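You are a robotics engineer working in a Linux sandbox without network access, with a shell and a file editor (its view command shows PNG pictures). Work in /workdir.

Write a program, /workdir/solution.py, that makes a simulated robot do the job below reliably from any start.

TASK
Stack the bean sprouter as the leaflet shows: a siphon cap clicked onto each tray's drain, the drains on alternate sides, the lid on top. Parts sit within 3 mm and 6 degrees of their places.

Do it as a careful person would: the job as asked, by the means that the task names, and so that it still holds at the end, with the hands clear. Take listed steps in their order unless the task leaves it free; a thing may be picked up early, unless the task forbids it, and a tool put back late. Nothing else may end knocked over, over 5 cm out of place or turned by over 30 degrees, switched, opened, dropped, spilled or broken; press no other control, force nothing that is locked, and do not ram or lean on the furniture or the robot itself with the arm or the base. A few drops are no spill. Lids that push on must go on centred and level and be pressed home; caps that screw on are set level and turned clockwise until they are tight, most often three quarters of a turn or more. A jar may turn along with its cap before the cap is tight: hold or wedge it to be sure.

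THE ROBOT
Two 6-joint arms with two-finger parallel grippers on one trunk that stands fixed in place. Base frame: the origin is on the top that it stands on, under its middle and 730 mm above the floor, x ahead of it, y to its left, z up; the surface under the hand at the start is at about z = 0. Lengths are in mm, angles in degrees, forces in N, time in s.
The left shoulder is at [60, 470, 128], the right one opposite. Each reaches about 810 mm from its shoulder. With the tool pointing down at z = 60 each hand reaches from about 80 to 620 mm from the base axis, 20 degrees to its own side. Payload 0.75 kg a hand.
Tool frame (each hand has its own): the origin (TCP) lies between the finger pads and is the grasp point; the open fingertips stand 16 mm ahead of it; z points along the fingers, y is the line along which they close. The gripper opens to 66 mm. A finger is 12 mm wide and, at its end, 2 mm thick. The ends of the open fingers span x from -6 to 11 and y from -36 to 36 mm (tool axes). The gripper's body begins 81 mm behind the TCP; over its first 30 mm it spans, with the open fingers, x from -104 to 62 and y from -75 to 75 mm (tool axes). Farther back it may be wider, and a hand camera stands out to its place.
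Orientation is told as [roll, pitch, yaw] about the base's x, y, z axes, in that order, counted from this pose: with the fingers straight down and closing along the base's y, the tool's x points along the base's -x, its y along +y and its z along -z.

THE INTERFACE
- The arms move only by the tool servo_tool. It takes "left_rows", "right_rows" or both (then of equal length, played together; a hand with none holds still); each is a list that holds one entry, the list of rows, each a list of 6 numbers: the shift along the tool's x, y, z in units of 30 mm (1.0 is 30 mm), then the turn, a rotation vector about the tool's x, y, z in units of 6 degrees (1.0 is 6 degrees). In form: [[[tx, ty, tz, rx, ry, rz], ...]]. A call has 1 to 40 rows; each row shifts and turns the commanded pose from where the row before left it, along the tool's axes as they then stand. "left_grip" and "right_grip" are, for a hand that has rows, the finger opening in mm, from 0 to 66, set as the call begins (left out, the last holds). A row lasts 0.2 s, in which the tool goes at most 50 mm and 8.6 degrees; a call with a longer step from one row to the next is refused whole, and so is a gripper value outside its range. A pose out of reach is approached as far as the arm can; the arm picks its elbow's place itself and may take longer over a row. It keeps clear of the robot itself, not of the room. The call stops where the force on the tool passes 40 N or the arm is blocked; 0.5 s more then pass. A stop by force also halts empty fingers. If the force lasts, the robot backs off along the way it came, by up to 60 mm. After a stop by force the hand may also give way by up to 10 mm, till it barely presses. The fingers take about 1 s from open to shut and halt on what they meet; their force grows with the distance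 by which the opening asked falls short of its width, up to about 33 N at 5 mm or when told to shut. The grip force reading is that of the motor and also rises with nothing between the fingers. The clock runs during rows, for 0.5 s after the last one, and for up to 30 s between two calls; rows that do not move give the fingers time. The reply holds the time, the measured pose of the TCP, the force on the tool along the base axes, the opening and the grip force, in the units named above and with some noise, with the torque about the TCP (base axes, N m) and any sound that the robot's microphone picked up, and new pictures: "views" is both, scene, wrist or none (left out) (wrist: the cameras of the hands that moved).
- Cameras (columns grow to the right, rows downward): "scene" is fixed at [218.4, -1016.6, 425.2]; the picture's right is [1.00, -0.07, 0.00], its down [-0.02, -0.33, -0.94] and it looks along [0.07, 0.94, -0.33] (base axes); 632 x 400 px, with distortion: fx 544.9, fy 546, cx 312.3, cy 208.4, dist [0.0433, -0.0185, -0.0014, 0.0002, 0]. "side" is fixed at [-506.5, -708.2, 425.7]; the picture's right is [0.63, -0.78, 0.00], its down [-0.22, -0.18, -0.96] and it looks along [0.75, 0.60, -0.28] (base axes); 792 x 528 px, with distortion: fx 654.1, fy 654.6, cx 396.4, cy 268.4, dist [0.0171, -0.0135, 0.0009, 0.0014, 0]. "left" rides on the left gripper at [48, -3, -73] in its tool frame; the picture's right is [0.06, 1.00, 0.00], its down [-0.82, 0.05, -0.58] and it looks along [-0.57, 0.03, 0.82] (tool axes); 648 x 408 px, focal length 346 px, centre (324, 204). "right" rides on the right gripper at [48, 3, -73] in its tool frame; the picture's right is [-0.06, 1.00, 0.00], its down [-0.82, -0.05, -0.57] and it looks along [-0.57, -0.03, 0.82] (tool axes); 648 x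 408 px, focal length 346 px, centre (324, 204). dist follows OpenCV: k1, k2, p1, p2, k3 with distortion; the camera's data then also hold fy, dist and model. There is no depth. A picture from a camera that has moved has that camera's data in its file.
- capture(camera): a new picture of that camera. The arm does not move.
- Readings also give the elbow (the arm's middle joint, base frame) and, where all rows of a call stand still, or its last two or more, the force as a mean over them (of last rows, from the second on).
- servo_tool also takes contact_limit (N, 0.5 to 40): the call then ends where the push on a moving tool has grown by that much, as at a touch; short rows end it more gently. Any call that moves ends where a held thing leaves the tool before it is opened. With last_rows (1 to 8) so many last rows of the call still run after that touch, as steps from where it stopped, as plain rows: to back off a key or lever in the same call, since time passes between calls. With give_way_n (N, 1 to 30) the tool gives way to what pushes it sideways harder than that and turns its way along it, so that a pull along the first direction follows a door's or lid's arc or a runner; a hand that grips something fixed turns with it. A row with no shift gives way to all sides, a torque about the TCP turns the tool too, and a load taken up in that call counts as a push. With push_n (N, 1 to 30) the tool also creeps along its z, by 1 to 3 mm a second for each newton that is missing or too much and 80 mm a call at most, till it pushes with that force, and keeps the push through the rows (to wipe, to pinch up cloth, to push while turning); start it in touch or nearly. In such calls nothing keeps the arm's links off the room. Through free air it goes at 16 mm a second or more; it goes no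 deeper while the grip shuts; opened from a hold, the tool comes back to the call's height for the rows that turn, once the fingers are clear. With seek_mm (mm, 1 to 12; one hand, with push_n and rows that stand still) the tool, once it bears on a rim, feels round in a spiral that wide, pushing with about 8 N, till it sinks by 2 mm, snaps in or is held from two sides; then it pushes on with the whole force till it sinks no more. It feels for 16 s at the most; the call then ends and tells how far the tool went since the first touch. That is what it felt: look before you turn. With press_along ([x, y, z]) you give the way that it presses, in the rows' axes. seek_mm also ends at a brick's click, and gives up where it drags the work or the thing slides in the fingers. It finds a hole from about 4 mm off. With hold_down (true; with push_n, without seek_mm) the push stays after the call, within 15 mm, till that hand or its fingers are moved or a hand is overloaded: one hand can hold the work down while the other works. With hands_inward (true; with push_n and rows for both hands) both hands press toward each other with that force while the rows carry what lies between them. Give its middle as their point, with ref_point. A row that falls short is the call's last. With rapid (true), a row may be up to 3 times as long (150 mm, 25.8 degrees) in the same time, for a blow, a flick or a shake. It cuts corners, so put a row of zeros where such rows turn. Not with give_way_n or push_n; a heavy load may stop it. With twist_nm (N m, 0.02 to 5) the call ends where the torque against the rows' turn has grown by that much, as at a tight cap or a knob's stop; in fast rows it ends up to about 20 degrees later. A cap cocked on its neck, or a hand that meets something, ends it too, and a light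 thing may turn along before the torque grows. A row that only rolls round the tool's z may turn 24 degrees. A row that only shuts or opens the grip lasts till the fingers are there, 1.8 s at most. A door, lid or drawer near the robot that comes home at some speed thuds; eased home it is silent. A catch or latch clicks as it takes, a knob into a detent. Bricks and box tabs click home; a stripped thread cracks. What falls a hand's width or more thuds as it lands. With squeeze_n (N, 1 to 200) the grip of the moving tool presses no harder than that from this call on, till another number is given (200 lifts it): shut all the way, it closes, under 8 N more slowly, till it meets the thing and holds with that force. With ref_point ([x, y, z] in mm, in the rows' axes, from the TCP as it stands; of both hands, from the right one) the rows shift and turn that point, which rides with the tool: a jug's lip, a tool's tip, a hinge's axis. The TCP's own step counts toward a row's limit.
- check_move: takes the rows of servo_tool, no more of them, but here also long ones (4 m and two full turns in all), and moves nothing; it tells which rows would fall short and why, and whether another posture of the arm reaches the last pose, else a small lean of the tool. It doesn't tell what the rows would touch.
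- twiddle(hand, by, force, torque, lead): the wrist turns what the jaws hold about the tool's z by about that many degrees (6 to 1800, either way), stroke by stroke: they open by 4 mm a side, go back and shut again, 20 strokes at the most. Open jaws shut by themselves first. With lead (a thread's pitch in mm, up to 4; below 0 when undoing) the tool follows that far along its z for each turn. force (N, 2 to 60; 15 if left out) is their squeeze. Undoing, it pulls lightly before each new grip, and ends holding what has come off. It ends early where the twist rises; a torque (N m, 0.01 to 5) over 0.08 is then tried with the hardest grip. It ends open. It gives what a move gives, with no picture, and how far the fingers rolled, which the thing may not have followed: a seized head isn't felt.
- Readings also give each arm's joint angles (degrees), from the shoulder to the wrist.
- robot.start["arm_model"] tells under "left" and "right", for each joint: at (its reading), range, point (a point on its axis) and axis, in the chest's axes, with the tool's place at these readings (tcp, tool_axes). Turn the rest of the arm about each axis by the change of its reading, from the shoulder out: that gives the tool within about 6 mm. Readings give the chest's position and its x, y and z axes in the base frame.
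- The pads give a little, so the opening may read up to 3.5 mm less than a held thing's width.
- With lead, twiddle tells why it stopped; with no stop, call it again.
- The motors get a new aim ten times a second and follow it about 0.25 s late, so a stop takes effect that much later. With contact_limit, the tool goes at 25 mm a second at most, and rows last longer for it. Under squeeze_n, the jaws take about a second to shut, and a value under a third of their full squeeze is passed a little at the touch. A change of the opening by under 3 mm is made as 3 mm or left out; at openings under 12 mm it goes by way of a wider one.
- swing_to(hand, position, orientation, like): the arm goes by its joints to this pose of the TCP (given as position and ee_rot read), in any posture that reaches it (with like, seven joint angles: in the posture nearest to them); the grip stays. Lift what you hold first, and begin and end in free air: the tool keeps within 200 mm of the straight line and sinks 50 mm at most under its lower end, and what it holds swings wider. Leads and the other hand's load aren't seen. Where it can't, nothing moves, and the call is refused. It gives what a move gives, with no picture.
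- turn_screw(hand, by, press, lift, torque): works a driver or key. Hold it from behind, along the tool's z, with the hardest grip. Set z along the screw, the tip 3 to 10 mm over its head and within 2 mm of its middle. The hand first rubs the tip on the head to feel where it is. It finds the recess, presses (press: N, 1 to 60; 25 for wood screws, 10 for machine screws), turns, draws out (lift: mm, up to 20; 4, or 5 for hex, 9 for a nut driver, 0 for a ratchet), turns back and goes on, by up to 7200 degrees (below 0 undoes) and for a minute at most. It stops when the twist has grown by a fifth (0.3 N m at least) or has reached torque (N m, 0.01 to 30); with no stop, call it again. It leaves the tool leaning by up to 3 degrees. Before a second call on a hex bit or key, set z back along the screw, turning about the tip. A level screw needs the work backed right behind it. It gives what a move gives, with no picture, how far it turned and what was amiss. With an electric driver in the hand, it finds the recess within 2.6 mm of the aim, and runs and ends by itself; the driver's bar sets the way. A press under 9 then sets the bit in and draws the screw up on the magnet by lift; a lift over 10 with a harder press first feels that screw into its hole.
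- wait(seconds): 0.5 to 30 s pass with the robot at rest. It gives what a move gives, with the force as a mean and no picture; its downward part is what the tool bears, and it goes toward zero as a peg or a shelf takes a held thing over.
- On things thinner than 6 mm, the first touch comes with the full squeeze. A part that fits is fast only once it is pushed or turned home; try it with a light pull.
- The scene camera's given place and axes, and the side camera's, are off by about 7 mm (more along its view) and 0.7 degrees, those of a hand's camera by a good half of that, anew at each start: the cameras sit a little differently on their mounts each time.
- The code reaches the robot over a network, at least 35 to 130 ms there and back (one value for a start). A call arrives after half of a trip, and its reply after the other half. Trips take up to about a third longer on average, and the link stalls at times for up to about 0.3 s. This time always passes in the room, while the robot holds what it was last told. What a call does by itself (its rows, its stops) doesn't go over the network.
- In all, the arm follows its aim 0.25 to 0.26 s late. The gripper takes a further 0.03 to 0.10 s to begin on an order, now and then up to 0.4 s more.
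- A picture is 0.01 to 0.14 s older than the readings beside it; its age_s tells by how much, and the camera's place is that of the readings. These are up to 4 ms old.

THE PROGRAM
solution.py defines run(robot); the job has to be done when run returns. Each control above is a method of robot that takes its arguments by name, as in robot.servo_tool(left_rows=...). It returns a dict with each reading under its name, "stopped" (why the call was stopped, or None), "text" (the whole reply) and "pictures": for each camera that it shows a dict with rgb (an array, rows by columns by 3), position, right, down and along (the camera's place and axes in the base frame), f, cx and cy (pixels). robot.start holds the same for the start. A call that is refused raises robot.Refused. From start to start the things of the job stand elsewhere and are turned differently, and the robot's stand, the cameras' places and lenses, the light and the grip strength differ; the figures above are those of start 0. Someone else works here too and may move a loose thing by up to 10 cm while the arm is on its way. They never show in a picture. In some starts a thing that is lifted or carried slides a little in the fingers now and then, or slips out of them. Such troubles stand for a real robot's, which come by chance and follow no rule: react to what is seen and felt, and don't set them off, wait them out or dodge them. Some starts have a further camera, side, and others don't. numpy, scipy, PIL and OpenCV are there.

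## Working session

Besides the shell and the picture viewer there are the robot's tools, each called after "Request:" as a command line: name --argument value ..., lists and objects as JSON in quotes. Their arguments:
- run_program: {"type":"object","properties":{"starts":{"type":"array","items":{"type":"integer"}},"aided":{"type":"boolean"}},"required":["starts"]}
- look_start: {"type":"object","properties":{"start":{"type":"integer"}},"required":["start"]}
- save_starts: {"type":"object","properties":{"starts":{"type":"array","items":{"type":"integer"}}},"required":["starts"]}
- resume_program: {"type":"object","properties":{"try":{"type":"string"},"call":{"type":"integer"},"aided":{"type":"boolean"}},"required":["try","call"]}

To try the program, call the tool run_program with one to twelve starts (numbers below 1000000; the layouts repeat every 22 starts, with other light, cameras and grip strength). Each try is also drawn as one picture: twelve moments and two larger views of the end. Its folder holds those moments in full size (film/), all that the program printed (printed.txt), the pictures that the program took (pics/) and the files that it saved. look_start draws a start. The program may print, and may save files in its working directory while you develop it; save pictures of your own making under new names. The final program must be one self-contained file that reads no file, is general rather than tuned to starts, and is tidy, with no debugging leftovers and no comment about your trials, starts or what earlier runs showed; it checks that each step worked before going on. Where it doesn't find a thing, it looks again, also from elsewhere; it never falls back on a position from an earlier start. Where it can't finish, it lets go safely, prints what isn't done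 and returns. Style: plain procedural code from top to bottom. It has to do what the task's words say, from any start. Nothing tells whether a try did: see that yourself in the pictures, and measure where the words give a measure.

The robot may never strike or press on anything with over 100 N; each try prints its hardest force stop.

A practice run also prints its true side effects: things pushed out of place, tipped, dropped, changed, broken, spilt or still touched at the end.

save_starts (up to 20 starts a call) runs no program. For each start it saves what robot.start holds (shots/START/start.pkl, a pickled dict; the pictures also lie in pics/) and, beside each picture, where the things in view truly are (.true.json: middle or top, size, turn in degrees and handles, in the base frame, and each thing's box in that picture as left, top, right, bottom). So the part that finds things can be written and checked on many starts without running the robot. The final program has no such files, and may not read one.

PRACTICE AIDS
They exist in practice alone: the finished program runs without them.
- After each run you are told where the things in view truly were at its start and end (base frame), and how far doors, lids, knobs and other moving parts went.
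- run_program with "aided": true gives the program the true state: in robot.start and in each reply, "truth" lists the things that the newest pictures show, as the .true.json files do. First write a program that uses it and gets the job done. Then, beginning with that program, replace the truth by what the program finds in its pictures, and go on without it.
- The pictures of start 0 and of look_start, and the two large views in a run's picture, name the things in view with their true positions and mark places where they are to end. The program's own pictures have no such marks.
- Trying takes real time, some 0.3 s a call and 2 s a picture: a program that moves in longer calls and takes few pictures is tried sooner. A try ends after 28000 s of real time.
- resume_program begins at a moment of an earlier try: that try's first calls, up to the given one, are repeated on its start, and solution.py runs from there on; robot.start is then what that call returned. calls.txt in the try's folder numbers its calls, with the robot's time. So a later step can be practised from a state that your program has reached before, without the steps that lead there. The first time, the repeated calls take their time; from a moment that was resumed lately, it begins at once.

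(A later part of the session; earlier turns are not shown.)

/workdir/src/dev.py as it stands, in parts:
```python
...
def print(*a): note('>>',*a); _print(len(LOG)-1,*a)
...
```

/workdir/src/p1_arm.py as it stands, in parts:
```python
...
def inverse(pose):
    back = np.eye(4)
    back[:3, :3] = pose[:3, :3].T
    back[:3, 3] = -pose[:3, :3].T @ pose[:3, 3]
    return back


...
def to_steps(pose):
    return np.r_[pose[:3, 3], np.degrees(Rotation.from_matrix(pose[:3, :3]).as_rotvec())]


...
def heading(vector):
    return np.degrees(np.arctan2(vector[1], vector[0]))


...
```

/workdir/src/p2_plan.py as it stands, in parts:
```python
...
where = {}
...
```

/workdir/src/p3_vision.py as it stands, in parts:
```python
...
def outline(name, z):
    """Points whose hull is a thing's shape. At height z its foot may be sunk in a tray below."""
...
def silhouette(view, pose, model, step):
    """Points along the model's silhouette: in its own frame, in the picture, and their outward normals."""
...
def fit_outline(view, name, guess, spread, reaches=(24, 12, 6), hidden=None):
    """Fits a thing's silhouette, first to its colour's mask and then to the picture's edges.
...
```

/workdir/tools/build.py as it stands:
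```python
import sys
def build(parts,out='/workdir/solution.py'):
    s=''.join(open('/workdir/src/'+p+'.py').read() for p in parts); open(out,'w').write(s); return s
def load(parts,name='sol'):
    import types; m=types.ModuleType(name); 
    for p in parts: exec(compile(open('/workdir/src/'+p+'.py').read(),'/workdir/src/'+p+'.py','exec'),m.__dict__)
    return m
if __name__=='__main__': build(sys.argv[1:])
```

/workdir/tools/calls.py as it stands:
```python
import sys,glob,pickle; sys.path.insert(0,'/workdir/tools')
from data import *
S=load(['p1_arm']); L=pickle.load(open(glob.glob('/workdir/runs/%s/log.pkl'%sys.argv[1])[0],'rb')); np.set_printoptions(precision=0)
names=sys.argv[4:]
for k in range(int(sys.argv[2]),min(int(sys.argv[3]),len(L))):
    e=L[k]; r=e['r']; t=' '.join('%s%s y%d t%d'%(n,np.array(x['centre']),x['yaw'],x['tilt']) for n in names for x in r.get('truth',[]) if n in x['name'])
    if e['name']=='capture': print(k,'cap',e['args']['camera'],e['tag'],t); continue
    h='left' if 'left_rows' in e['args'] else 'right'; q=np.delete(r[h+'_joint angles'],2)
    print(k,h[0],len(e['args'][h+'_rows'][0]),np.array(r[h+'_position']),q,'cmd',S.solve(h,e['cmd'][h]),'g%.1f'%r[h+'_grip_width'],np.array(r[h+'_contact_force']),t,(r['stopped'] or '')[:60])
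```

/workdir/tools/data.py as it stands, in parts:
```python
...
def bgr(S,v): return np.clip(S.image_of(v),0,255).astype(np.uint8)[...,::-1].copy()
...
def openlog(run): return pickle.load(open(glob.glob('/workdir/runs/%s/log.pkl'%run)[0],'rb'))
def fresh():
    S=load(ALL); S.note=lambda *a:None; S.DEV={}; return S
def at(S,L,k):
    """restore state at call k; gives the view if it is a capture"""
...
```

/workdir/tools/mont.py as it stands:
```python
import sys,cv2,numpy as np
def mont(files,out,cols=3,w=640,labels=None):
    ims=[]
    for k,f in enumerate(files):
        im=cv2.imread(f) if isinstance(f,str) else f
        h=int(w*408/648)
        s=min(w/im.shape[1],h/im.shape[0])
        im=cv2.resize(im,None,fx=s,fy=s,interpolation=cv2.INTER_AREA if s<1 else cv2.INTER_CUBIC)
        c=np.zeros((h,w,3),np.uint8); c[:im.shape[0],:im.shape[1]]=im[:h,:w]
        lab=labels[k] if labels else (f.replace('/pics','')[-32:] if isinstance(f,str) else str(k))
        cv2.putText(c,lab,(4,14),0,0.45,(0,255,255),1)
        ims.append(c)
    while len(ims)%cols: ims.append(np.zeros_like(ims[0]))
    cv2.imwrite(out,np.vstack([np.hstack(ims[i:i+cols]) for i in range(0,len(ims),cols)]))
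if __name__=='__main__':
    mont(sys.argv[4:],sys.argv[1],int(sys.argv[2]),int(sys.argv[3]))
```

View /workdir/start0/pics/000_scene.png

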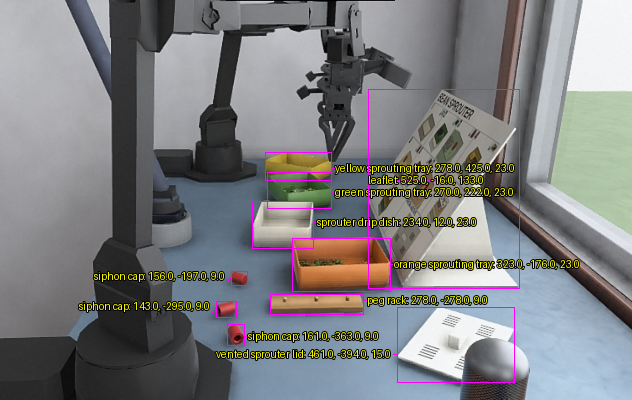

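```bash
cd /workdir; for s in 11 3 4; do echo == $s; cat runs/020_start$s/notes.txt | cut -c1-150 | head -90; done; ls runs/020_start3
```

```text
== 11
0 == find the parts
48 == stack the green tray
50 look green [-1.5 -1. 2. -0.6 0.8 -0.1] 0.96 0.8 2.077545166015625
52 above [ 2.3 -0.3 -0.9 0.6 -0.4 -0.2] 0.98 0.32
58 grip green 2.5 [ 0.5 -0.2 1. ]
61 ref [ 0.2 -2.3 0.8 -0.4 -0.6 -0.2] 0.9 0.88
63 watch [-5. 1.2 29.4 1.6 -1. -0.5] 0.89 gap 32.1
67 watch [ 0.5 -0.1 8.9 0.4 0.2 -0. ] 0.85 gap 9.5
74 watch [ 0. 1.2 12.2 0.6 -0.5 -0. ] 0.87 gap 13.4
78 watch [-1. 0.3 1.3 -0.9 -1. -0.1] 0.86 gap 3.4
81 watch [-0.7 -0.1 0.8 0.3 -0.6 -0.5] 0.85 gap 1.9
84 after [-0.7 0.1 0.5 0.4 -0.8 -0.5] 0.91 gap 1.9
84 == click a cap into the green tray
89 inspect cap0 [ 156.1 -160.8 8.6] [0.8 2.7 1.5 1.3 1. 0. ] vote 0.66 1.0
92 above cap [-2.2 3. 2.5] axis 1 'vote 0.04' 1.0
99 grip cap0 17.1 [ 1. -0.1 0.7]
102 in hand [ 0.2 0.1 0.9 0.1 -0.6 0. ] 0.86 0.35
111 above cap [ 0.1 -0.9 -0. ] axis 1 'vote 2.00' 0.89
119 grip cap0 16.8 [0.5 0.4 0.1]
123 in hand [-0.1 -0.4 -1.1 0.2 -2.5 -0. ] 0.53 0.26
130 above cap [ 0.8 -0.2 -0. ] axis 0 'vote 1.66' 0.95
136 grip cap0 16.8 [ 0. -1.4 0.7]
138 in hand [-0.5 -1.4 -0.2 -0.7 0.4 -0.1] 0.81 0.41
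140 in hand [-0.2 -0.1 0.4 -0.1 0.2 0.1] 1.01 0.5
140 tray [ 0.4 -1.7 0.2 0.1 -0.1 0.3] 0.91 0.44
149 RES 0 [-0.8 1.5] T[-0.6 2.3 7.5] t2 [ -0.7 -1.8 -10.6] T[ -0.6 -0.7 -10.5] t3 4.8
151 in hand [-0.2 -0. 0. 0.2 2.7 -0.1] 1.01 0.51
151 tray [ 0.8 -0.1 0.3 0.1 -0.1 -0.4] 0.93 0.42
160 RES 1 [0.8 1.9] T[2.1 3. 5.5] t2 [-0.5 -4.9 -6.4] T[ 1.1 2. -5.5] t8 -2.8
162 in hand [-1.7 0.1 1.7 -0.2 6.9 -0. ] 0.98 0.5
162 tray [-1.2 1.7 0.3 0.2 -0.1 -0.1] 0.93 0.35
167 RES 2 [ 0.9 -0. ] T[2.1 1. 5.5] t1 [-7.] T[ 0.1 0. -7.5] t2 -0.1
169 in hand [ 0.2 -0. -0.3 0.5 2.2 -0.1] 0.96 0.5
169 tray [ 1. -1.5 0.8 0.1 0.1 -0.3] 0.93 0.33
178 RES 0 [0.9 0.3] T[2.1 1. 5.5] t2 [-0.1 -0.7 -8.7] T[ 1.1 -1. -8.5] t3 4.9
180 in hand [-0.3 -0. 0.2 0.3 2. -0.1] 0.94 0.49
180 tray [ 0.2 0. 0.6 0.1 -0. 0.3] 0.96 0.34
190 RES 1 [2.1 1.3] T[4.1 3. 5.5] t2 [ 0.5 -1.4 -6.3] T[ 1.1 0. -6.5] t6 1.2
192 in hand [-0.9 -0. 0.4 0.4 4.5 0.1] 0.99 0.53
192 tray [-1.2 1.6 0.6 0.1 0. -0. ] 0.97 0.33
199 RES 2 [1.6 2.3] T[3.1 3. 6.5] t1 [0.1] T[ 1.1 6. -0.5] t2 13.6
201 in hand [-0.2 -0. 0.1 0.1 2.4 0.1] 0.98 0.53
201 tray [-0.3 0.2 0.5 0.1 -0.1 -0.2] 0.99 0.33
208 RES 0 [0.1 0.5] T[2.1 2. 5.5] t0 [ -0.5 -1.2 -11.5] T[ 0.1 -1. -11.5] t5 6.3
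210 in hand [ 0.5 0.1 -0.5 0.2 3.4 -0.2] 0.98 0.53
210 tray [ 2. 0.6 0.4 0.1 -0.2 0.2] 0.98 0.32
221 RES 1 [0.1 0.4] T[1.4 1.3 5.5] t2 [ 0.3 -2.1 -5.5] T[ 0.1 0. -5.5] t3 0.2
223 in hand [-0.6 -0.1 0.3 -0.2 2.7 -0.1] 0.98 0.54
223 tray [ 1.1 -0.6 0.7 0.1 -0.2 -0.3] 1.0 0.32
230 RES 2 [1.8 1.3] T[4.1 2. 6.5] t1 [-0.6] T[0.1 5. 0.5] t1 11.4
232 in hand [-0.2 0. 0.1 -0.4 0.8 0. ] 0.94 0.52
232 tray [-0.1 -0.3 0.5 0.1 -0.2 -0. ] 1.0 0.32
241 RES 0 [-0.1 0.3] T[2.1 2. 5.5] t1 [ -0.7 -2.2 -10. ] T[ 1.1 0. -9.5] t2 6.5
243 in hand [-0. -0.1 0.1 -0.1 -0.2 0. ] 0.99 0.54
243 tray [ 1.1 0.5 0.5 0.1 -0.2 0.1] 1.0 0.31
255 RES 1 [ 1.1 -1.1] T[3.1 1. 6.5] t1 [-0.4 -0.6 -3.3] T[ 2.1 2. -2.5] t5 5.0
257 in hand [-0.5 0. 0.2 -0.1 7.7 -0. ] 0.95 0.52
257 tray [-1.8 0.3 0.5 0.1 -0.1 0. ] 0.99 0.32
262 RES 2 [0.8 1.4] T[2.1 3. 6.5] t3 [-2.1] T[ 1.1 3. -1.5] t5 10.7
264 in hand [-0.9 0. 0.2 -0.3 6.9 0. ] 0.96 0.53
264 tray [ 0. 0.4 0.2 -0. -0.2 -0.4] 0.89 0.26
272 RES 0 [ 0.5 -0.7] T[0.1 1. 5.5] t2 [-2. -7.2] T[ 0.1 0. -7.5] t1 3.1
274 in hand [-0.5 -0.1 0.3 0.2 -0.3 -0.1] 0.99 0.54
274 tray [ 0. 0.1 0.5 -0. -0. -0.1] 0.87 0.25
289 RES 1 [0.5 2.2] T[2.1 4. 6.5] t2 [ 0.5 -0.5 -8.7] T[ 0.4 1.3 -8.5] t9 3.2
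291 in hand [-1.2 -0. 0.4 -0.2 8.9 -0.1] 0.92 0.51
291 tray [ 0.7 0.6 0.4 -0. -0.1 0.3] 0.89 0.25
300 RES 2 [-0.1 -1.4] T[3.4 0.3 4.5] t1 [-3.7] T[ 0.4 1.3 -2.5] t5 8.7
303 in hand [-0.1 -0. -0.2 -0.5 8.5 0. ] 0.97 0.54
303 tray [-2.4 2.2 2.5 0.8 0.4 0.5] 0.85 0.26
315 RES 0 [0.5 1.2] T[5.4 3.3 7.5] t3 [-1.5 -1.8 -1.9 -1.9 -2.5] T[ 5.4 2.3 -0.5] t1 21.6
317 in hand [0.1 0.1 0.1 0.2 1.2 0.1] 1.0 0.56
317 tray [ 1. -2. 0.3 0.6 0.3 0. ] 1.0 0.21
330 RES 1 [ 0.5 -0.2] T[3.4 2.3 6.5] t3 [2. 1.1 0.6] T[4.4 8.3 0.5] t4 11.6
332 in hand [-0. -0. 0. 0.1 -0.3 0.1] 0.99 0.56
332 tray [ 1. -0.2 0.8 0.6 0.3 -0.3] 0.98 0.22
339 RES 2 [-0.6 0.4] T[2.4 3.3 4.5] t3 [0.5] T[6.4 6.3 1.5] t4 10.4
341 in hand [ 0.1 0. -0.1 0. 0.4 0. ] 1.0 0.56
341 tray [ 0.1 -0.4 0.9 0.6 0.3 0.1] 0.99 0.18
352 RES 0 [-0.3 2.6] T[2.4 5.3 7.5] t4 [ 0.9 0.4 0.3 -0.1 -0.6] T[ 2.4 5.3 -0.5] t2 21.9
354 in hand [-0.1 -0. 0.1 -0.1 -0.1 0.1] 0.99 0.56
354 tray [-0.1 -0.4 0.9 0.6 0.3 -0.1] 0.92 0.22
366 RES 1 [1. 0.4] T[3.4 3.3 6.5] t3 [1.1 0.8 0.6] T[8.1 6. 1.5] t3 8.4
368 in hand [-0. 0. 0. 0. -0.3 0. ] 1.0 0.56
368 tray [ 0.7 -0.1 0.9 0.6 0.4 -0.3] 0.98 0.21
375 RES 2 [-0.4 0.4] T[3.1 3. 5.5] t3 [0.8] T[5.1 5. 1.5] t3 10.5
377 in hand [ 0. 0. -0. 0. 0.1 0.1] 1.0 0.56
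377 tray [ 0. 0.4 0.9 0.6 0.4 -0. ] 0.98 0.2
388 RES 0 [0.6 1.3] T[3.1 3. 5.5] t3 [ 1.1 0.6 0.1 -0. -0.4] T[ 3.1 3. -0.5] t1 22.2
390 in hand [-0. -0. 0. -0. -0.2 0. ] 1.0 0.56
== 3
0 == find the parts
48 == stack the green tray
50 look green [-0.4 -0.7 1.4 0.6 0.3 -0.2] 0.78 0.7 2.495767116546631
52 above [ 0.3 -1.2 -0.3 -0.5 -0.1 -0. ] 0.98 0.29
58 grip green 2.5 [-1. 0.1 1.3]
59 !! stopped in row 6 left hand: the held thing left the tool; the commanded pose is now the
59 >> Trying again: the left arm was stopped: stopped in row 6 left hand: the held thing left the tool; the commanded pose is now the measured one.
71 found green [298.4 188.8 -0.2] -3.5702312244104646 0.7237154313510046 1.5356759154274773
73 look green [ 0.1 0.1 1.3 0.5 0.1 -0.3] 0.78 0.7 2.6153953075408936
75 above [-0.6 -1.7 -0.5 -0.6 0.2 -0.3] 0.89 0.27
81 grip green 2.5 [-0.8 -0.3 1.2]
82 !! stopped in row 6 left hand: the held thing left the tool; the commanded pose is now the
82 >> Trying again: the left arm was stopped: stopped in row 6 left hand: the held thing left the tool; the commanded pose is now the measured one.
94 found green [298.4 190.3 -0.4] -3.408640787618609 0.5503653359088249 1.5373988317950333
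96 look green [-0.1 0.4 1.3 0.7 0.2 -0.3] 0.82 0.73 2.6302497386932373
98 above [ 0.2 -1.7 0. -0.5 0. -0.1] 0.86 0.25
104 grip green 2.5 [ 0.3 -0.6 0.3]
107 ref [-1.1 0. 0.6 -0.4 -0.4 0. ] 0.89 0.81
109 watch [ 1.5 0.2 27.2 0. -0.6 0.3] 0.88 gap 28.0
113 watch [ 1.3 -0.8 11.8 0. 0.3 0.2] 0.91 gap 12.3
120 watch [-0.7 -0.8 11.1 -0.1 0.7 0.2] 0.9 gap 12.0
124 watch [ 0.3 0.1 -0.3 -0.2 0.4 0.3] 0.91 gap 0.4
127 after [ 0.3 0.3 -0.3 -0.2 0.4 0.2] 0.99 gap 0.4
127 == click a cap into the green tray
133 inspect cap0 [ 389.6 -165.9 8.9] [-1.5 -0.7 -0.5 0.8 1.7 0. ] vote 0.82 1.0
137 above cap [0.1 0.5 0.3] axis 3 'vote -0.00' 0.99
143 grip cap0 17.1 [-0.8 0.2 1. ]
148 in hand [ 0.2 0.3 -0.5 -0.2 -2.4 0.1] 0.91 0.49
158 above cap [ 0.7 -1.9 0.3] axis 2 'vote 1.77' 1.0
164 grip cap0 17.1 [ 1.1 -0.4 0.3]
168 in hand [-0.6 0.5 -0.9 0.3 1.1 0.1] 0.84 0.4
177 above cap [-0.3 -0.3 0.5] axis 0 'vote 1.56' 0.87
184 grip cap0 17.1 [0.2 0.3 0.5]
186 in hand [ 1.2 0.3 -0.5 0. 0.9 -0. ] 0.96 0.45
188 in hand [ 0.3 0. -0.5 -0.4 0.7 0. ] 0.97 0.45
188 tray [-1.2 0.9 0.8 0. 0.1 0.2] 0.89 0.5
199 RES 0 [-0.9 -1.6] T[-1.3 -3.5 6.5] t1 [-0.7 -0.7 -0.9 -4.5 -9.1] T[ 0.4 -10.3 -3.5] t28 16.7
201 in hand [-0.2 -0.1 2.2 -0. 10.6 -0. ] 0.33 0.14
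201 tray [1.7 0.1 1. 0. 0.1 0.2] 0.96 0.55
209 RES 1 [0.3 0.7] T[ 0.4 -1.3 12.5] t31 [-1.1 -4.1 -6.7] T[ 2.7 -6.5 -0.5] t30 -3.4
211 in hand [-0.1 -0.1 2. -0. 10.4 -0. ] 0.35 0.14
211 tray [ 0.7 0.9 1.1 0.1 0.1 -0.6] 0.93 0.55
218 RES 2 [-0.6 0.8] T[-1.3 -1.5 13.5] t31 [-3.6] T[ 0.7 -0.5 2.5] t31 5.7
220 in hand [-0.2 0.1 2. 0.1 10.3 -0. ] 0.36 0.15
220 tray [-0.5 -0.5 0.9 -0. 0.2 0.2] 0.93 0.52
230 RES 0 [-0.5 1.7] T[-0.3 -1.5 11.5] t31 [-3.7 -3.7 -3.9 -4. -4.4] T[-1.3 -2.5 1.5] t29 28.2
232 in hand [-0.2 -0.1 2.1 -0. 10.1 -0. ] 0.35 0.14
232 tray [-0.1 0.2 1. 0. 0.1 -0.2] 0.93 0.53
242 RES 1 [3.5 2.6] T[ 3.7 -0.5 13.5] t31 [ 0.1 -2.5 -3.7] T[ 3.7 -0.5 2.5] t30 7.6
244 in hand [-0.1 -0. 2. 0. 10.6 -0. ] 0.36 0.15
244 tray [0.1 0.4 0.7 0.1 0.1 0.1] 0.86 0.48
251 RES 2 [-0.3 0.3] T[ 0.7 -2.5 12.5] t31 [-3.6] T[ 0.7 -1.5 2.5] t30 7.7
253 in hand [-0.1 -0. 2. 0. 10.7 -0. ] 0.35 0.14
253 tray [ 0.5 -0.2 1.2 -0. 0.1 -0. ] 0.88 0.49
260 RES 0 [-0.7 0.1] T[-0.3 -2.5 12.5] t30 [-0.9 -6.4] T[ 1.7 -4.5 -0.5] t29 3.4
262 in hand [-0. -0. 2.7 -0. 13. 0. ] 0.38 0.16
262 tray [-0.1 -0. 0.9 0.1 0.1 0. ] 0.87 0.49
272 RES 1 [-0.3 0.5] T[ 0.7 -1.5 11.5] t30 [-2.9 -0.7 -4.5] T[ 0.7 -2.5 1.5] t30 -1.4
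274 in hand [-0.1 -0. 2.3 -0. 11.4 0. ] 0.36 0.15
274 tray [ 0.1 -0.3 0.9 0. 0.1 -0.1] 0.9 0.52
281 RES 2 [-0.1 1.1] T[-0.3 -1.5 12.5] t31 [-8.8] T[ 2.7 -4.5 -2.5] t30 -2.3
283 in hand [-0.1 -0. 2.5 -0. 11.9 -0. ] 0.37 0.15
283 tray [ 0.1 -0.4 1. 0. 0.2 -0. ] 0.89 0.52
292 RES 0 [-0.4 0.1] T[-0.3 -1.5 9.5] t30 [ 0.3 -4.8 -10.6] T[ 0.7 -6.5 -4.5] t29 3.4
294 in hand [-0.1 -0.1 2.1 -0. 11.1 -0. ] 0.35 0.14
294 tray [-0.2 0.7 1.1 0. 0.2 0. ] 0.9 0.52
301 RES 1 [1.1 0.5] T[ 0.7 -2.5 11.5] t31 [-5.4] T[ 0.7 -3.5 0.5] t30 -0.3
303 in hand [-0.2 -0.1 2.1 -0. 10.3 -0. ] 0.35 0.14
303 tray [-0.1 -0.2 0.9 0.1 0.1 0. ] 0.96 0.54
310 RES 2 [ 0.2 -0.4] T[-0.3 -3.5 14.5] t31 [-3.2] T[-0.3 0.5 2.5] t31 0.1
312 in hand [-0.2 -0.1 2.1 -0. 10.2 -0. ] 0.35 0.14
312 tray [ 0.1 0.3 0.9 0. 0.2 -0. ] 0.94 0.53
323 RES 0 [0.7 1.7] T[ 0.7 -1.5 15.5] t31 [-4.2 -4.2 -4.4 -4.5 -4.8] T[ 0.7 -2.5 1.5] t29 25.1
325 in hand [-0.2 0.1 2.2 0.1 11.1 0. ] 0.4 0.16
325 tray [-0.3 0.1 0.9 0. 0.2 0. ] 0.95 0.54
332 RES 1 [ 0.5 -1.1] T[ 0.7 -3.5 15.5] t28 [-2.1 -5.8] T[ 0.7 -1.5 2.5] t28 -3.0
334 in hand [-0.3 0.1 1.9 0.1 9.4 0. ] 0.38 0.15
334 tray [ 0.1 -0.3 1.1 0. 0.2 -0.1] 0.9 0.52
341 RES 2 [1.5 1.7] T[ 2.7 -0.5 15.5] t28 [-6.] T[-2.3 0.5 2.5] t28 -1.8
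343 in hand [-0.5 0. 2.5 0. 13.7 -0. ] 0.38 0.16
343 tray [0.2 0.2 1.1 0.1 0.1 0. ] 0.92 0.53
352 RES 0 [-0.9 0.9] T[-0.3 -1.5 13.5] t29 [ -4.8 -4.9 -5. -5. -19.7] T[ 1.7 -5.5 -6.5] t31 13.6
354 in hand [-1.6 0.1 0.4 0.1 6.1 0. ] 0.27 0.12
354 tray [-1.3 0.2 1. 0. 0.1 0.3] 0.77 0.43
362 RES 1 [1. 0.] T[-0.3 -0.5 19.5] t34 [ 2.1 -1.2 -4.9] T[-2.3 -2.5 8.5] t33 -3.8
364 in hand [-1.6 0.1 0.4 0.1 6.2 0. ] 0.28 0.12
364 tray [ 0.6 0.2 1. 0.1 0.2 -0.2] 0.98 0.58
371 RES 2 [1. 1.3] T[-0.3 0.5 19.5] t34 [-8.9] T[-3.3 2.5 3.5] t34 -3.1
373 in hand [-2.3 0.3 0.6 0.3 8.5 -0. ] 0.28 0.13
373 tray [-0.1 -0.1 1. -0. 0.2 0. ] 0.95 0.54
== 4
0 == find the parts
48 == stack the green tray
50 look green [ 0.9 -0.1 1. -0. -0.4 -0.1] 0.97 0.76 2.3457398414611816
52 above None
52 >> Trying again: green is not where it was.
61 found green [254. 229.3 0.9] 5.903754515561809 0.7738644538637528 1.9557221167541248
63 look green [-1.5 0.2 -0.1 1.2 -0.2 0.1] 0.7 0.62 2.35518479347229
65 above [-0.1 -0.5 0.1 -0.9 0. -0.3] 0.92 0.2
73 grip green 2.3 [ 0.2 -0.5 1.1]
76 ref [-0.8 0.1 -1.5 -0.1 -0.5 -0. ] 0.93 0.8
78 watch [-3.4 1.3 26.2 0.4 0.6 -0.3] 0.86 gap 27.3
82 watch [-1.5 0.8 9.6 0. -0.1 0. ] 0.82 gap 9.8
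84 watch [ 0.8 -1.2 12.2 -0.5 -0.7 0. ] 0.83 gap 13.6
88 watch [ 0.1 -1.4 2. 0.3 -1. 0.3] 0.84 gap 3.6
91 watch [-2. -0.8 1.5 0.1 -1.2 -0.2] 0.83 gap 3.1
95 watch [-3.4 -1.4 1.6 0.2 -1.2 0.2] 0.79 gap 3.3
95 >> Trying again: the green does not go into its seat.
107 look green [-0.9 0.3 0.6 -0.3 0.1 0.1] 0.69 0.63 2.266479015350342
109 above [ 0.3 -0.1 -0. -0.7 0. 0. ] 0.96 0.2
115 grip green 2.3 [ 0. -1.2 0.4]
118 ref [ 3.8 0.6 -1.3 -0.2 -0.6 0.5] 0.92 0.86
120 watch [-0.5 1.8 25.7 -0.4 -0.2 -0.1] 0.84 gap 26.3
124 watch [-1.3 0.8 10.5 -0. 0.2 -0.2] 0.85 gap 10.8
128 watch [ 0.4 -0.4 11.4 -0.5 -0.4 0.3] 0.85 gap 12.3
132 watch [-0.4 -0.1 1.2 0.2 -0.8 0. ] 0.87 gap 2.3
135 after [-0.5 -0.3 1.1 -0.1 -0.9 0.1] 0.95 gap 2.4
135 == click a cap into the green tray
141 inspect cap1 [135.5 -85.7 8.4] [-1.3 1. -1.9 1.1 -1.9 -0. ] vote 1.51 1.0
145 above cap [1.9 0.4 0.3] axis 1 'vote 0.00' 0.91
152 grip cap1 16.9 [0.2 0.2 1. ]
156 in hand [ 0.3 -0.1 0.6 -0.3 -0.7 0. ] 0.87 0.38
165 above cap [ 0.3 -0.1 -0.2] axis 0 'vote 1.48' 0.99
170 grip cap1 16.9 [ 0.6 -0.8 -0.1]
175 in hand [ 0.8 0.8 -0.8 0.3 2.3 -0. ] 0.74 0.41
185 above cap [-0.3 0.4 -0.1] axis 0 'vote 1.04' 0.98
193 grip cap1 16.4 [-0.1 0.2 1.3]
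195 in hand [ 0.4 0.3 0.1 -0.4 0.1 0. ] 0.84 0.39
197 in hand [-0.3 0. 0.4 -0.1 -1.1 0.1] 0.87 0.4
197 tray [ 0. -0.9 0. 0. -0.2 -0. ] 0.86 0.13
205 RES 0 [0.6 1.3] T[0.2 1. 6.5] t2 [-1.5 -6.3] T[-0.8 0. -6.5] t1 4.7
207 in hand [-0.4 0. 0.4 0. -1.5 -0.1] 0.87 0.41
207 tray [ 0. -1.2 -0.1 0. -0.2 -0.5] 0.87 0.13
217 RES 1 [2.1 0.2] T[ 2.6 -0.3 4.5] t3 [ 0.1 -4.3 -6.7] T[ 1.9 -0.6 -7.5] t8 -2.5
219 in hand [-0.8 0. 1.1 -0.5 4.6 -0. ] 0.96 0.46
219 tray [-1.3 -2. -0.4 0. -0.2 -1.3] 0.85 0.13
225 RES 2 [-1.3 1.4] T[-1.1 1.4 4.5] t3 [-10.7] T[ -1.1 -0.6 -12.5] t3 -2.4
227 in hand [ 0.2 0. -0.2 -0.2 0.8 0. ] 0.94 0.46
227 tray [-0.5 0.4 -0.1 0. -0.2 -0. ] 0.87 0.12
235 RES 0 [0.7 2.2] T[-0.1 1.4 6.5] t3 [ -2.2 -11.1] T[ -0.1 -1.6 -12.5] t2 -1.6
237 in hand [-0.1 0.1 0.1 -0.5 -0.6 -0. ] 0.96 0.47
237 tray [ 0.9 -1. 0. -0. -0.2 -0.7] 0.87 0.11
245 RES 1 [-0.1 1.8] T[0.3 1.1 5.5] t3 [-4.9 -7. ] T[-0.1 -0.6 -8.5] t3 -0.2
247 in hand [-0. -0.1 0.1 0.4 0.2 -0.1] 0.93 0.45
247 tray [-0.2 1.4 -0. -0. -0.2 0.4] 0.85 0.12
254 RES 2 [1.2 2.2] T[0.9 1.4 5.5] t3 [-12.4] T[ -0.7 0.1 -14.5] t2 3.8
256 in hand [-0. 0. -0.1 0. -0.3 -0.1] 0.95 0.46
256 tray [ 0.3 -0.8 -0.2 0. -0.2 -0.8] 0.86 0.12
263 RES 0 [0.5 0.9] T[1.3 0.1 3.5] t3 [ -4.1 -10.7] T[ -0.7 0.1 -12.5] t3 -0.6
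265 in hand [-0. 0. 0.1 -0.1 -0.1 -0.1] 1.0 0.48
265 tray [-0.2 -1. 0.1 0. -0.1 -0.1] 0.86 0.12
274 RES 1 [-0.2 2.8] T[-0.7 2.1 5.5] t3 [ 2.1 4.6 -8.7] T[ 1.3 -0.9 -10.5] t2 -1.8
276 in hand [-0. -0.1 0.2 0.1 -0.1 0. ] 0.92 0.44
276 tray [ 1.9 0.1 0. -0. -0.2 0. ] 0.85 0.12
282 RES 2 [-0.6 2.2] T[0.3 1.1 4.5] t3 [-8.8] T[ -0.7 -0.9 -10.5] t3 4.8
284 in hand [ 0.5 0. 0.3 0.5 -0.6 -0. ] 0.92 0.43
284 tray [-0.4 0.8 -0.2 -0. -0.2 -0. ] 0.86 0.12
290 RES 0 [-0.3 -0.5] T[ 0.3 -0.9 3.5] t4 [ -0.4 -12.1] T[ -0.4 -1.2 -14.5] t3 -1.9
292 in hand [-0.1 -0.1 0.2 0.5 -0.1 -0.2] 0.95 0.44
292 tray [ 0.3 -1.8 -0.1 0. -0.2 -0.7] 0.85 0.11
298 RES 1 [-0.6 -0.4] T[-0.4 -1.2 3.5] t3 [-0.3 -6.7] T[ 0.6 0.8 -8.5] t4 -2.1
300 in hand [ 0. 0.1 -0.2 -0.4 -0.3 -0. ] 0.93 0.43
300 tray [-0.4 0.3 -0.1 0. -0.3 -0.3] 0.86 0.12
307 RES 2 [-0.1 1.6] T[0.6 0.8 5.5] t4 [-11.2] T[ -0.4 -1.2 -13.5] t4 5.9
309 in hand [-0.1 0.1 0. -0.1 -0.1 0.1] 0.96 0.45
309 tray [ 0. 0.9 0. -0. -0.1 0.1] 0.86 0.12
315 RES 0 [ 0.1 -1.1] T[ 0.6 -2.2 4.5] t4 [-5.7 -9.1] T[ 0.6 -1.2 -11.5] t4 0.9
317 in hand [-0.2 0. 0.4 -0.3 -0.4 -0.1] 0.94 0.44
317 tray [ 0.7 -2.2 0.2 0. -0.2 -0.7] 0.86 0.12
323 RES 1 [-0.6 0.2] T[ 0. -0.5 4.5] t5 [-0.6 -5.1] T[ 0.4 0.2 -7.5] t4 2.5
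325 in hand [ 0.1 -0. -0.2 -0.1 0.2 0. ] 0.96 0.45
325 tray [ 0.4 -1.3 -0.2 0. -0.2 -1.1] 0.87 0.12
332 RES 2 [ 0.4 -2.3] T[ 1.4 -1.8 5.5] t5 [-9.3] T[ 0.4 -0.8 -11.5] t4 4.4
334 in hand [-0. -0. 0. 0.1 -0.2 0.1] 0.96 0.45
334 tray [ 0.8 0.2 -0.1 -0. -0.2 -0. ] 0.85 0.12
343 RES 0 [1.1 1.3] T[1.4 1.2 2.5] t5 [ -0.3 -4.4 -10.6] T[ 0.4 -0.8 -12.5] t4 0.7
345 in hand [-0.1 -0. 0.2 0.1 -0.2 0. ] 0.98 0.46
345 tray [ 0.6 -0.7 -0. -0. -0.3 -0.5] 0.86 0.12
355 RES 1 [-0.4 1.1] T[0.4 0.2 1.5] t5 [-1.6 0.5 -0.3] T[ 2.4 0.2 -2.5] t5 5.9
357 in hand [-0.1 -0.1 0.2 0.2 -0.2 0. ] 0.98 0.46
357 tray [-0.9 1.8 -0.1 -0. -0.2 0.8] 0.86 0.13
calls.txt
film
film.png
log.pkl
notes.txt
pics
printed.txt
solution.py
```

```bash
cd /workdir; python3 tools/calls.py 020_start3 53 61 green; python3 tools/calls.py 020_start3 77 84 green;  python3 tools/calls.py 020_start3 100 107 green; echo; python3 tools/calls.py 020_start11 288 320 green dish | grep cap; cat runs/020_start3/printed.txt; grep -n "left the tool" runs/*/calls.txt | head
```

```text
53 l 2 [294. 239.  70.] [  44.    3.  118.    1.   60. -143.] cmd [-44.   4. 118.  -1.  60. 143.] g65.9 [ 1. -1.  7.] green[296. 185.  23.] y-5 t0 
54 l 2 [295. 238.  66.] [  44.    3.  118.    1.   59. -143.] cmd [-44.   4. 119.  -1.  59. 143.] g65.9 [ 1. -1.  7.] green[296. 185.  23.] y-5 t0 
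55 l 2 [295. 239.  65.] [  44.    3.  119.    1.   58. -142.] cmd [-44.   4. 119.  -1.  58. 142.] g65.9 [ 3. -2.  6.] green[296. 185.  23.] y-5 t0 
56 l 5 [297. 235.  49.] [  44.    5.  120.    1.   54. -143.] cmd [-44.   6. 120.  -1.  55. 143.] g34.0 [ 1. -2.  7.] green[296. 185.  23.] y-5 t0 
57 l 2 [296. 237.  45.] [  44.    6.  120.    1.   54. -143.] cmd [-44.   6. 120.  -1.  54. 143.] g34.0 [ 1. -2.  8.] green[296. 185.  23.] y-5 t0 
58 l 5 [296. 237.  44.] [  44.    6.  120.    1.   54. -143.] cmd [-44.   6. 120.  -1.  54. 143.] g2.5 [-2.  2.  5.] green[296. 185.  23.] y-5 t0 
59 l 6 [295. 238.  68.] [  44.    3.  118.    1.   59. -143.] cmd [-44.   2. 118.  -1.  59. 142.] g0.0 [-4.  3. -1.] green[295. 186.  23.] y-4 t0 stopped in row 6 (left hand): the held thing left the tool; 
60 l 5 [296. 238.  68.] [  44.    3.  118.    1.   59. -143.] cmd [-44.   3. 118.  -1.  59. 142.] g0.0 [-4.  2. -2.] green[295. 186.  23.] y-4 t0 
77 l 2 [294. 240.  66.] [  44.    3.  119.    1.   58. -142.] cmd [-44.   4. 119.  -1.  58. 142.] g65.7 [ 3. -2.  7.] green[295. 186.  23.] y-4 t0 
78 l 2 [294. 241.  65.] [  44.    3.  119.    1.   58. -142.] cmd [-44.   4. 119.  -1.  58. 142.] g65.7 [ 3. -2.  5.] green[295. 186.  23.] y-4 t0 
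79 l 5 [296. 238.  48.] [  44.    5.  121.    1.   53. -142.] cmd [-44.   6. 121.  -1.  53. 142.] g33.7 [ 2. -1.  7.] green[295. 186.  23.] y-4 t0 
80 l 2 [295. 239.  44.] [  44.    5.  121.    1.   53. -143.] cmd [-44.   6. 121.  -1.  54. 142.] g33.7 [-1.  1.  4.] green[295. 186.  23.] y-4 t0 
81 l 5 [295. 239.  44.] [  44.    5.  121.    1.   53. -143.] cmd [-44.   6. 121.  -1.  54. 142.] g2.5 [-3.  2.  3.] green[295. 187.  23.] y-4 t0 
82 l 6 [295. 239.  68.] [  44.    3.  119.    1.   58. -142.] cmd [-44.   2. 118.  -1.  59. 142.] g0.0 [-4.  3. -2.] green[295. 188.  23.] y-4 t0 stopped in row 6 (left hand): the held thing left the tool; 
83 l 5 [295. 239.  68.] [  44.    3.  119.    1.   58. -142.] cmd [-44.   3. 119.  -1.  58. 142.] g0.0 [-4.  4. -2.] green[295. 188.  23.] y-4 t0 
100 l 2 [293. 242.  66.] [  44.    3.  119.    1.   58. -142.] cmd [-44.   3. 119.  -1.  58. 142.] g65.9 [-1. -1.  7.] green[295. 188.  23.] y-4 t0 
101 l 2 [294. 241.  66.] [  44.    3.  119.    1.   58. -142.] cmd [-44.   2. 119.  -1.  58. 142.] g65.9 [ 9. -8. -2.] green[295. 188.  23.] y-4 t0 
102 l 5 [296. 240.  47.] [  44.    5.  121.    1.   54. -142.] cmd [-44.   5. 121.  -1.  54. 142.] g34.0 [ 1. -2.  6.] green[295. 188.  23.] y-4 t0 
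103 l 2 [296. 241.  45.] [  44.    5.  121.    1.   54. -142.] cmd [-44.   5. 122.  -1.  53. 142.] g34.0 [ 3. -0.  7.] green[295. 188.  23.] y-4 t0 
104 l 5 [296. 241.  44.] [  44.    5.  121.    1.   54. -142.] cmd [-44.   5. 122.  -1.  53. 142.] g2.5 [-1.  0.  6.] green[295. 189.  23.] y-4 t0 
105 l 6 [294. 242.  68.] [  44.    2.  119.    1.   58. -142.] cmd [-44.   1. 119.  -1.  59. 142.] g2.5 [  1.   0. -11.] green[294. 190.  45.] y-4 t1 
106 r 30 [389. -90. 198.] [ 40.  33.  51.  24. 100. -92.] cmd [ 40.  33.  51.  24. 100. -92.] g65.9 [-16. -14.  -6.] green[295. 188.  47.] y-4 t1 

291 cap right  green[194.  33.  62.] y-110 t0 dish[194.  33.  23.] y70 t0
303 cap right  green[195.  33.  62.] y-110 t0 dish[194.  33.  23.] y70 t0
317 cap right  green[195.  32.  62.] y-110 t0 dish[194.  33.  23.] y70 t0
59 Trying again: the left arm was stopped: stopped in row 6 (left hand): the held thing left the tool; the commanded pose is now the measured one.
82 Trying again: the left arm was stopped: stopped in row 6 (left hand): the held thing left the tool; the commanded pose is now the measured one.
429 Giving up: end. Not done: click a cap into the green tray; stack the yellow tray; click a cap into the yellow tray; stack the orange tray; click a cap into the orange tray; put the lid on; clear the hands.
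```

```bash
cd /workdir; python3 - <<'E'
import sys; sys.path.insert(0,'tools')
from data import *
L=openlog('020_start3')
for k in (58,59,81,82,104,105): print(k,L[k]['args'].keys(), np.array(L[k]['args']['left_rows'][0])[:,:3].T*30, L[k]['r']['text'][:900]); print()
E
```

```text
58 dict_keys(['left_grip', 'left_rows']) [[0. 0. 0. 0. 0.]
 [0. 0. 0. 0. 0.]
 [0. 0. 0. 0. 0.]] clock: 123.9
left_position: [296.0, 237.0, 43.6]
left_ee_rot: [0.8, -0.6, 174.0]
left_contact_force: [-1.8, 2.3, 5.4]
left_mean force: [-1.86, 0.89, 5.01]
left_wrist_torque: [-0.1, -0.12, -0.09]
left_grip_width: 2.5
left_grip_force: 22.3
left_joint angles: [44.0, 5.7, 0.0, 120.4, 1.2, 53.8, -142.7]
left_elbow: [124.1, 407.8, 421.1]
right_position: [266.5, -470.2, 248.0]
right_ee_rot: [0.5, 0.3, -0.2]
right_contact_force: [4.2, 0.5, 1.0]
right_mean force: [4.0, 0.11, 0.57]
right_wrist_torque: [0.04, 0.01, 0.04]
right_grip_width: 65.9
right_grip_force: 0.2
right_joint angles: [-0.5, -28.5, 0.0, 113.3, 0.5, 95.7, -0.3]
right_elbow: [-31.1, -469.0, 419.9]
left joints allow a turn about the tool's z of: [30.0, -310.0]
chest position: [0.0, -0.3, 128.1]
chest axes: [[1.0, 0.0, 0.0], [0.0, 1.0, 0.0], [0.0, 0.0, 1.0]]

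59 dict_keys(['left_rows']) [[  3.39  -0.19  -0.26  -0.18  -0.07  -0.  ]
 [  3.28   0.02   0.03   0.02   0.     0.  ]
 [-14.38  -6.03  -8.44  -6.03  -2.13  -0.  ]] clock: 126.1
left_position: [295.4, 237.9, 67.8]
left_ee_rot: [0.6, -0.7, 174.0]
left_contact_force: [-3.6, 2.9, -1.2]
left_wrist_torque: [-0.26, -0.26, 0.01]
left_grip_width: 0.0
left_grip_force: 17.4
left_joint angles: [44.0, 3.0, 0.0, 118.5, 1.0, 58.6, -142.6]
left_elbow: [114.0, 418.0, 424.0]
right_position: [266.5, -470.2, 248.1]
right_ee_rot: [0.5, 0.3, -0.2]
right_contact_force: [-3.1, 0.8, -3.6]
right_wrist_torque: [-0.02, -0.25, 0.0]
right_grip_width: 65.9
right_grip_force: 0.0
right_joint angles: [-0.5, -28.6, 0.0, 113.2, 0.5, 95.7, -0.3]
right_elbow: [-31.1, -469.0, 419.9]
left joints allow a turn about the tool's z of: [30.0, -310.0]
chest position: [0.0, -0.3, 128.1]
chest axes: [[1.0, 0.0, 0.0], [0.0, 1.0, 0.0], [0.0, 0.0, 1.0]]
stopped in row 6 (left hand): the held thing left the tool; the commanded pose is now the measured one

81 dict_keys(['left_grip', 'left_rows']) [[0. 0. 0. 0. 0.]
 [0. 0. 0. 0. 0.]
 [0. 0. 0. 0. 0.]] clock: 194.2
left_position: [295.0, 239.1, 43.5]
left_ee_rot: [0.9, -0.5, 174.3]
left_contact_force: [-3.2, 2.3, 3.1]
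left_mean force: [-3.4, 2.35, 3.09]
left_wrist_torque: [-0.18, -0.3, -0.01]
left_grip_width: 2.5
left_grip_force: 21.8
left_joint angles: [43.9, 5.4, 0.0, 121.0, 1.2, 53.4, -142.6]
left_elbow: [123.1, 409.1, 420.9]
right_position: [266.0, -470.4, 248.0]
right_ee_rot: [0.5, 0.4, -0.2]
right_contact_force: [-0.5, 0.3, 0.2]
right_mean force: [0.02, -0.11, 0.01]
right_wrist_torque: [0.0, 0.02, 0.01]
right_grip_width: 65.9
right_grip_force: 0.1
right_joint angles: [-0.6, -28.6, 0.0, 113.3, 0.5, 95.8, -0.4]
right_elbow: [-31.1, -469.0, 419.9]
left joints allow a turn about the tool's z of: [30.0, -310.0]
chest position: [0.0, -0.3, 128.1]
chest axes: [[1.0, 0.0, 0.0], [0.0, 1.0, 0.0], [0.0, 0.0, 1.0]]

82 dict_keys(['left_rows']) [[  3.68  -0.16  -0.22  -0.16  -0.06   0.  ]
 [  3.07   0.05   0.08   0.06   0.01   0.  ]
 [-15.    -6.04  -8.46  -6.04  -2.13   0.  ]] clock: 196.2
left_position: [295.2, 239.3, 67.5]
left_ee_rot: [0.7, -0.6, 174.2]
left_contact_force: [-3.6, 3.0, -1.9]
left_wrist_torque: [-0.27, -0.31, 0.03]
left_grip_width: 0.0
left_grip_force: 17.4
left_joint angles: [43.9, 2.8, 0.0, 118.9, 1.0, 58.3, -142.4]
left_elbow: [113.0, 418.8, 425.1]
right_position: [266.0, -470.4, 248.0]
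right_ee_rot: [0.5, 0.4, -0.2]
right_contact_force: [-0.8, 0.2, -0.7]
right_wrist_torque: [0.01, 0.02, -0.03]
right_grip_width: 65.9
right_grip_force: 0.0
right_joint angles: [-0.6, -28.6, 0.0, 113.3, 0.5, 95.8, -0.4]
right_elbow: [-31.1, -469.0, 419.9]
left joints allow a turn about the tool's z of: [30.0, -310.0]
chest position: [0.0, -0.3, 128.1]
chest axes: [[1.0, 0.0, 0.0], [0.0, 1.0, 0.0], [0.0, 0.0, 1.0]]
stopped in row 6 (left hand): the held thing left the tool; the commanded pose is now the measured one

104 dict_keys(['left_grip', 'left_rows']) [[0. 0. 0. 0. 0.]
 [0. 0. 0. 0. 0.]
 [0. 0. 0. 0. 0.]] clock: 264.2
left_position: [295.7, 240.9, 44.5]
left_ee_rot: [0.7, -0.4, 174.7]
left_contact_force: [-0.9, 0.4, 6.5]
left_mean force: [0.06, 0.22, 6.17]
left_wrist_torque: [-0.03, 0.0, -0.03]
left_grip_width: 2.5
left_grip_force: 21.6
left_joint angles: [43.8, 5.1, 0.0, 121.1, 0.9, 53.6, -142.1]
left_elbow: [122.0, 411.0, 422.0]
right_position: [266.0, -470.4, 248.0]
right_ee_rot: [0.5, 0.4, -0.2]
right_contact_force: [-0.3, -0.8, 0.0]
right_mean force: [0.3, -0.16, 0.12]
right_wrist_torque: [0.05, -0.02, -0.01]
right_grip_width: 65.9
right_grip_force: 0.1
right_joint angles: [-0.6, -28.6, 0.0, 113.3, 0.5, 95.8, -0.4]
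right_elbow: [-31.1, -469.0, 419.9]
left joints allow a turn about the tool's z of: [30.0, -310.0]
chest position: [0.0, -0.3, 128.1]
chest axes: [[1.0, 0.0, 0.0001], [0.0, 1.0, 0.0], [-0.0001, 0.0, 1.0]]

105 dict_keys(['left_rows']) [[  3.81  -0.15  -0.21  -0.15  -0.06   0.  ]
 [  3.25   0.09   0.13   0.09   0.03   0.  ]
 [-14.95  -6.    -8.4   -6.    -2.12   0.  ]] clock: 266.0
left_position: [293.9, 241.6, 67.5]
left_ee_rot: [0.4, -0.6, 174.6]
left_contact_force: [1.2, 0.4, -10.8]
left_wrist_torque: [-0.25, -0.29, -0.01]
left_grip_width: 2.5
left_grip_force: 22.2
left_joint angles: [43.9, 2.5, 0.0, 119.2, 0.8, 58.5, -142.0]
left_elbow: [111.9, 419.8, 425.0]
right_position: [266.0, -470.4, 248.0]
right_ee_rot: [0.5, 0.4, -0.2]
right_contact_force: [-0.4, -0.2, -0.2]
right_wrist_torque: [-0.02, -0.01, 0.01]
right_grip_width: 65.9
right_grip_force: 0.1
right_joint angles: [-0.6, -28.6, 0.0, 113.3, 0.5, 95.8, -0.4]
right_elbow: [-31.1, -469.0, 419.9]
left joints allow a turn about the tool's z of: [30.0, -310.0]
chest position: [0.0, -0.3, 128.1]
chest axes: [[1.0, 0.0, 0.0], [0.0, 1.0, 0.0], [0.0, 0.0, 1.0]]
```

```bash
cd /workdir; cat > tools/ov.py <<'E'
import sys; sys.path.insert(0,'/workdir/tools')
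from data import *
def draw(S,v,fit,im=None,col=(0,255,255)):
    if im is None: im=cv2.resize(bgr(S,v),None,fx=2,fy=2,interpolation=cv2.INTER_CUBIC)
    if fit is None: return im
    model=S.outline(fit['name'],fit['pose'][2,3])
    _,pl,_=S.silhouette(v,fit['seen'],model,3)
    for p in pl: cv2.circle(im,tuple(int(x) for x in np.clip(p*2,-9999,9999)),1,(255,0,0),-1)
    for p,m in zip(fit['edges'],fit['miss']): cv2.circle(im,tuple(int(x) for x in p*2),2,col if abs(m)<1 else (0,0,255),-1)
    return im
def save(ims,cols,w=None,name='a'):
    if w: ims=[cv2.resize(i,(w,w*i.shape[0]//i.shape[1]),interpolation=cv2.INTER_AREA) for i in ims]
    while len(ims)%cols: ims.append(ims[0]*0)
    cv2.imwrite('/workdir/tmp/%s.png'%name,np.vstack([np.hstack(ims[i:i+cols]) for i in range(0,len(ims),cols)]))
E
python3 - <<'E'
import sys; sys.path.insert(0,'tools')
from ov import *
S=fresh(); L=openlog('020_start11'); ims=[]
for k in (140,291,303,317):
    v=at(S,L,k); f=S.fit_outline(v,'green',S.where['green'],(8,8,2,.5,.5,3),(40,20,10,6)); print(k,S.to_steps(S.inverse(S.where['green'])@f['pose']),f['match'],f['whole'],f['pose'][:3,3],S.heading(f['pose'][:3,0]))
    ims.append(draw(S,v,f))
save(ims,2,900)
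E
```

```text
140 [ 0.35 -1.74  0.17  0.06 -0.1   0.31] 0.9142857142857143 0.4444444444444444 [190.59  39.57  39.17] -110.9483025183584
291 [ 0.72  0.64  0.43 -0.01 -0.14  0.31] 0.8872180451127819 0.24634655532359082 [192.88  36.01  39.43] -111.77489898033214
303 [-2.42  2.22  2.49  0.76  0.4   0.46] 0.8466257668711656 0.25794392523364484 [195.84  37.44  41.49] -111.31234097761046
317 [ 1.03 -1.96  0.3   0.6   0.27  0.03] 1.0 0.21166666666666667 [193.64  37.2   39.3 ] -111.27762384093096
```

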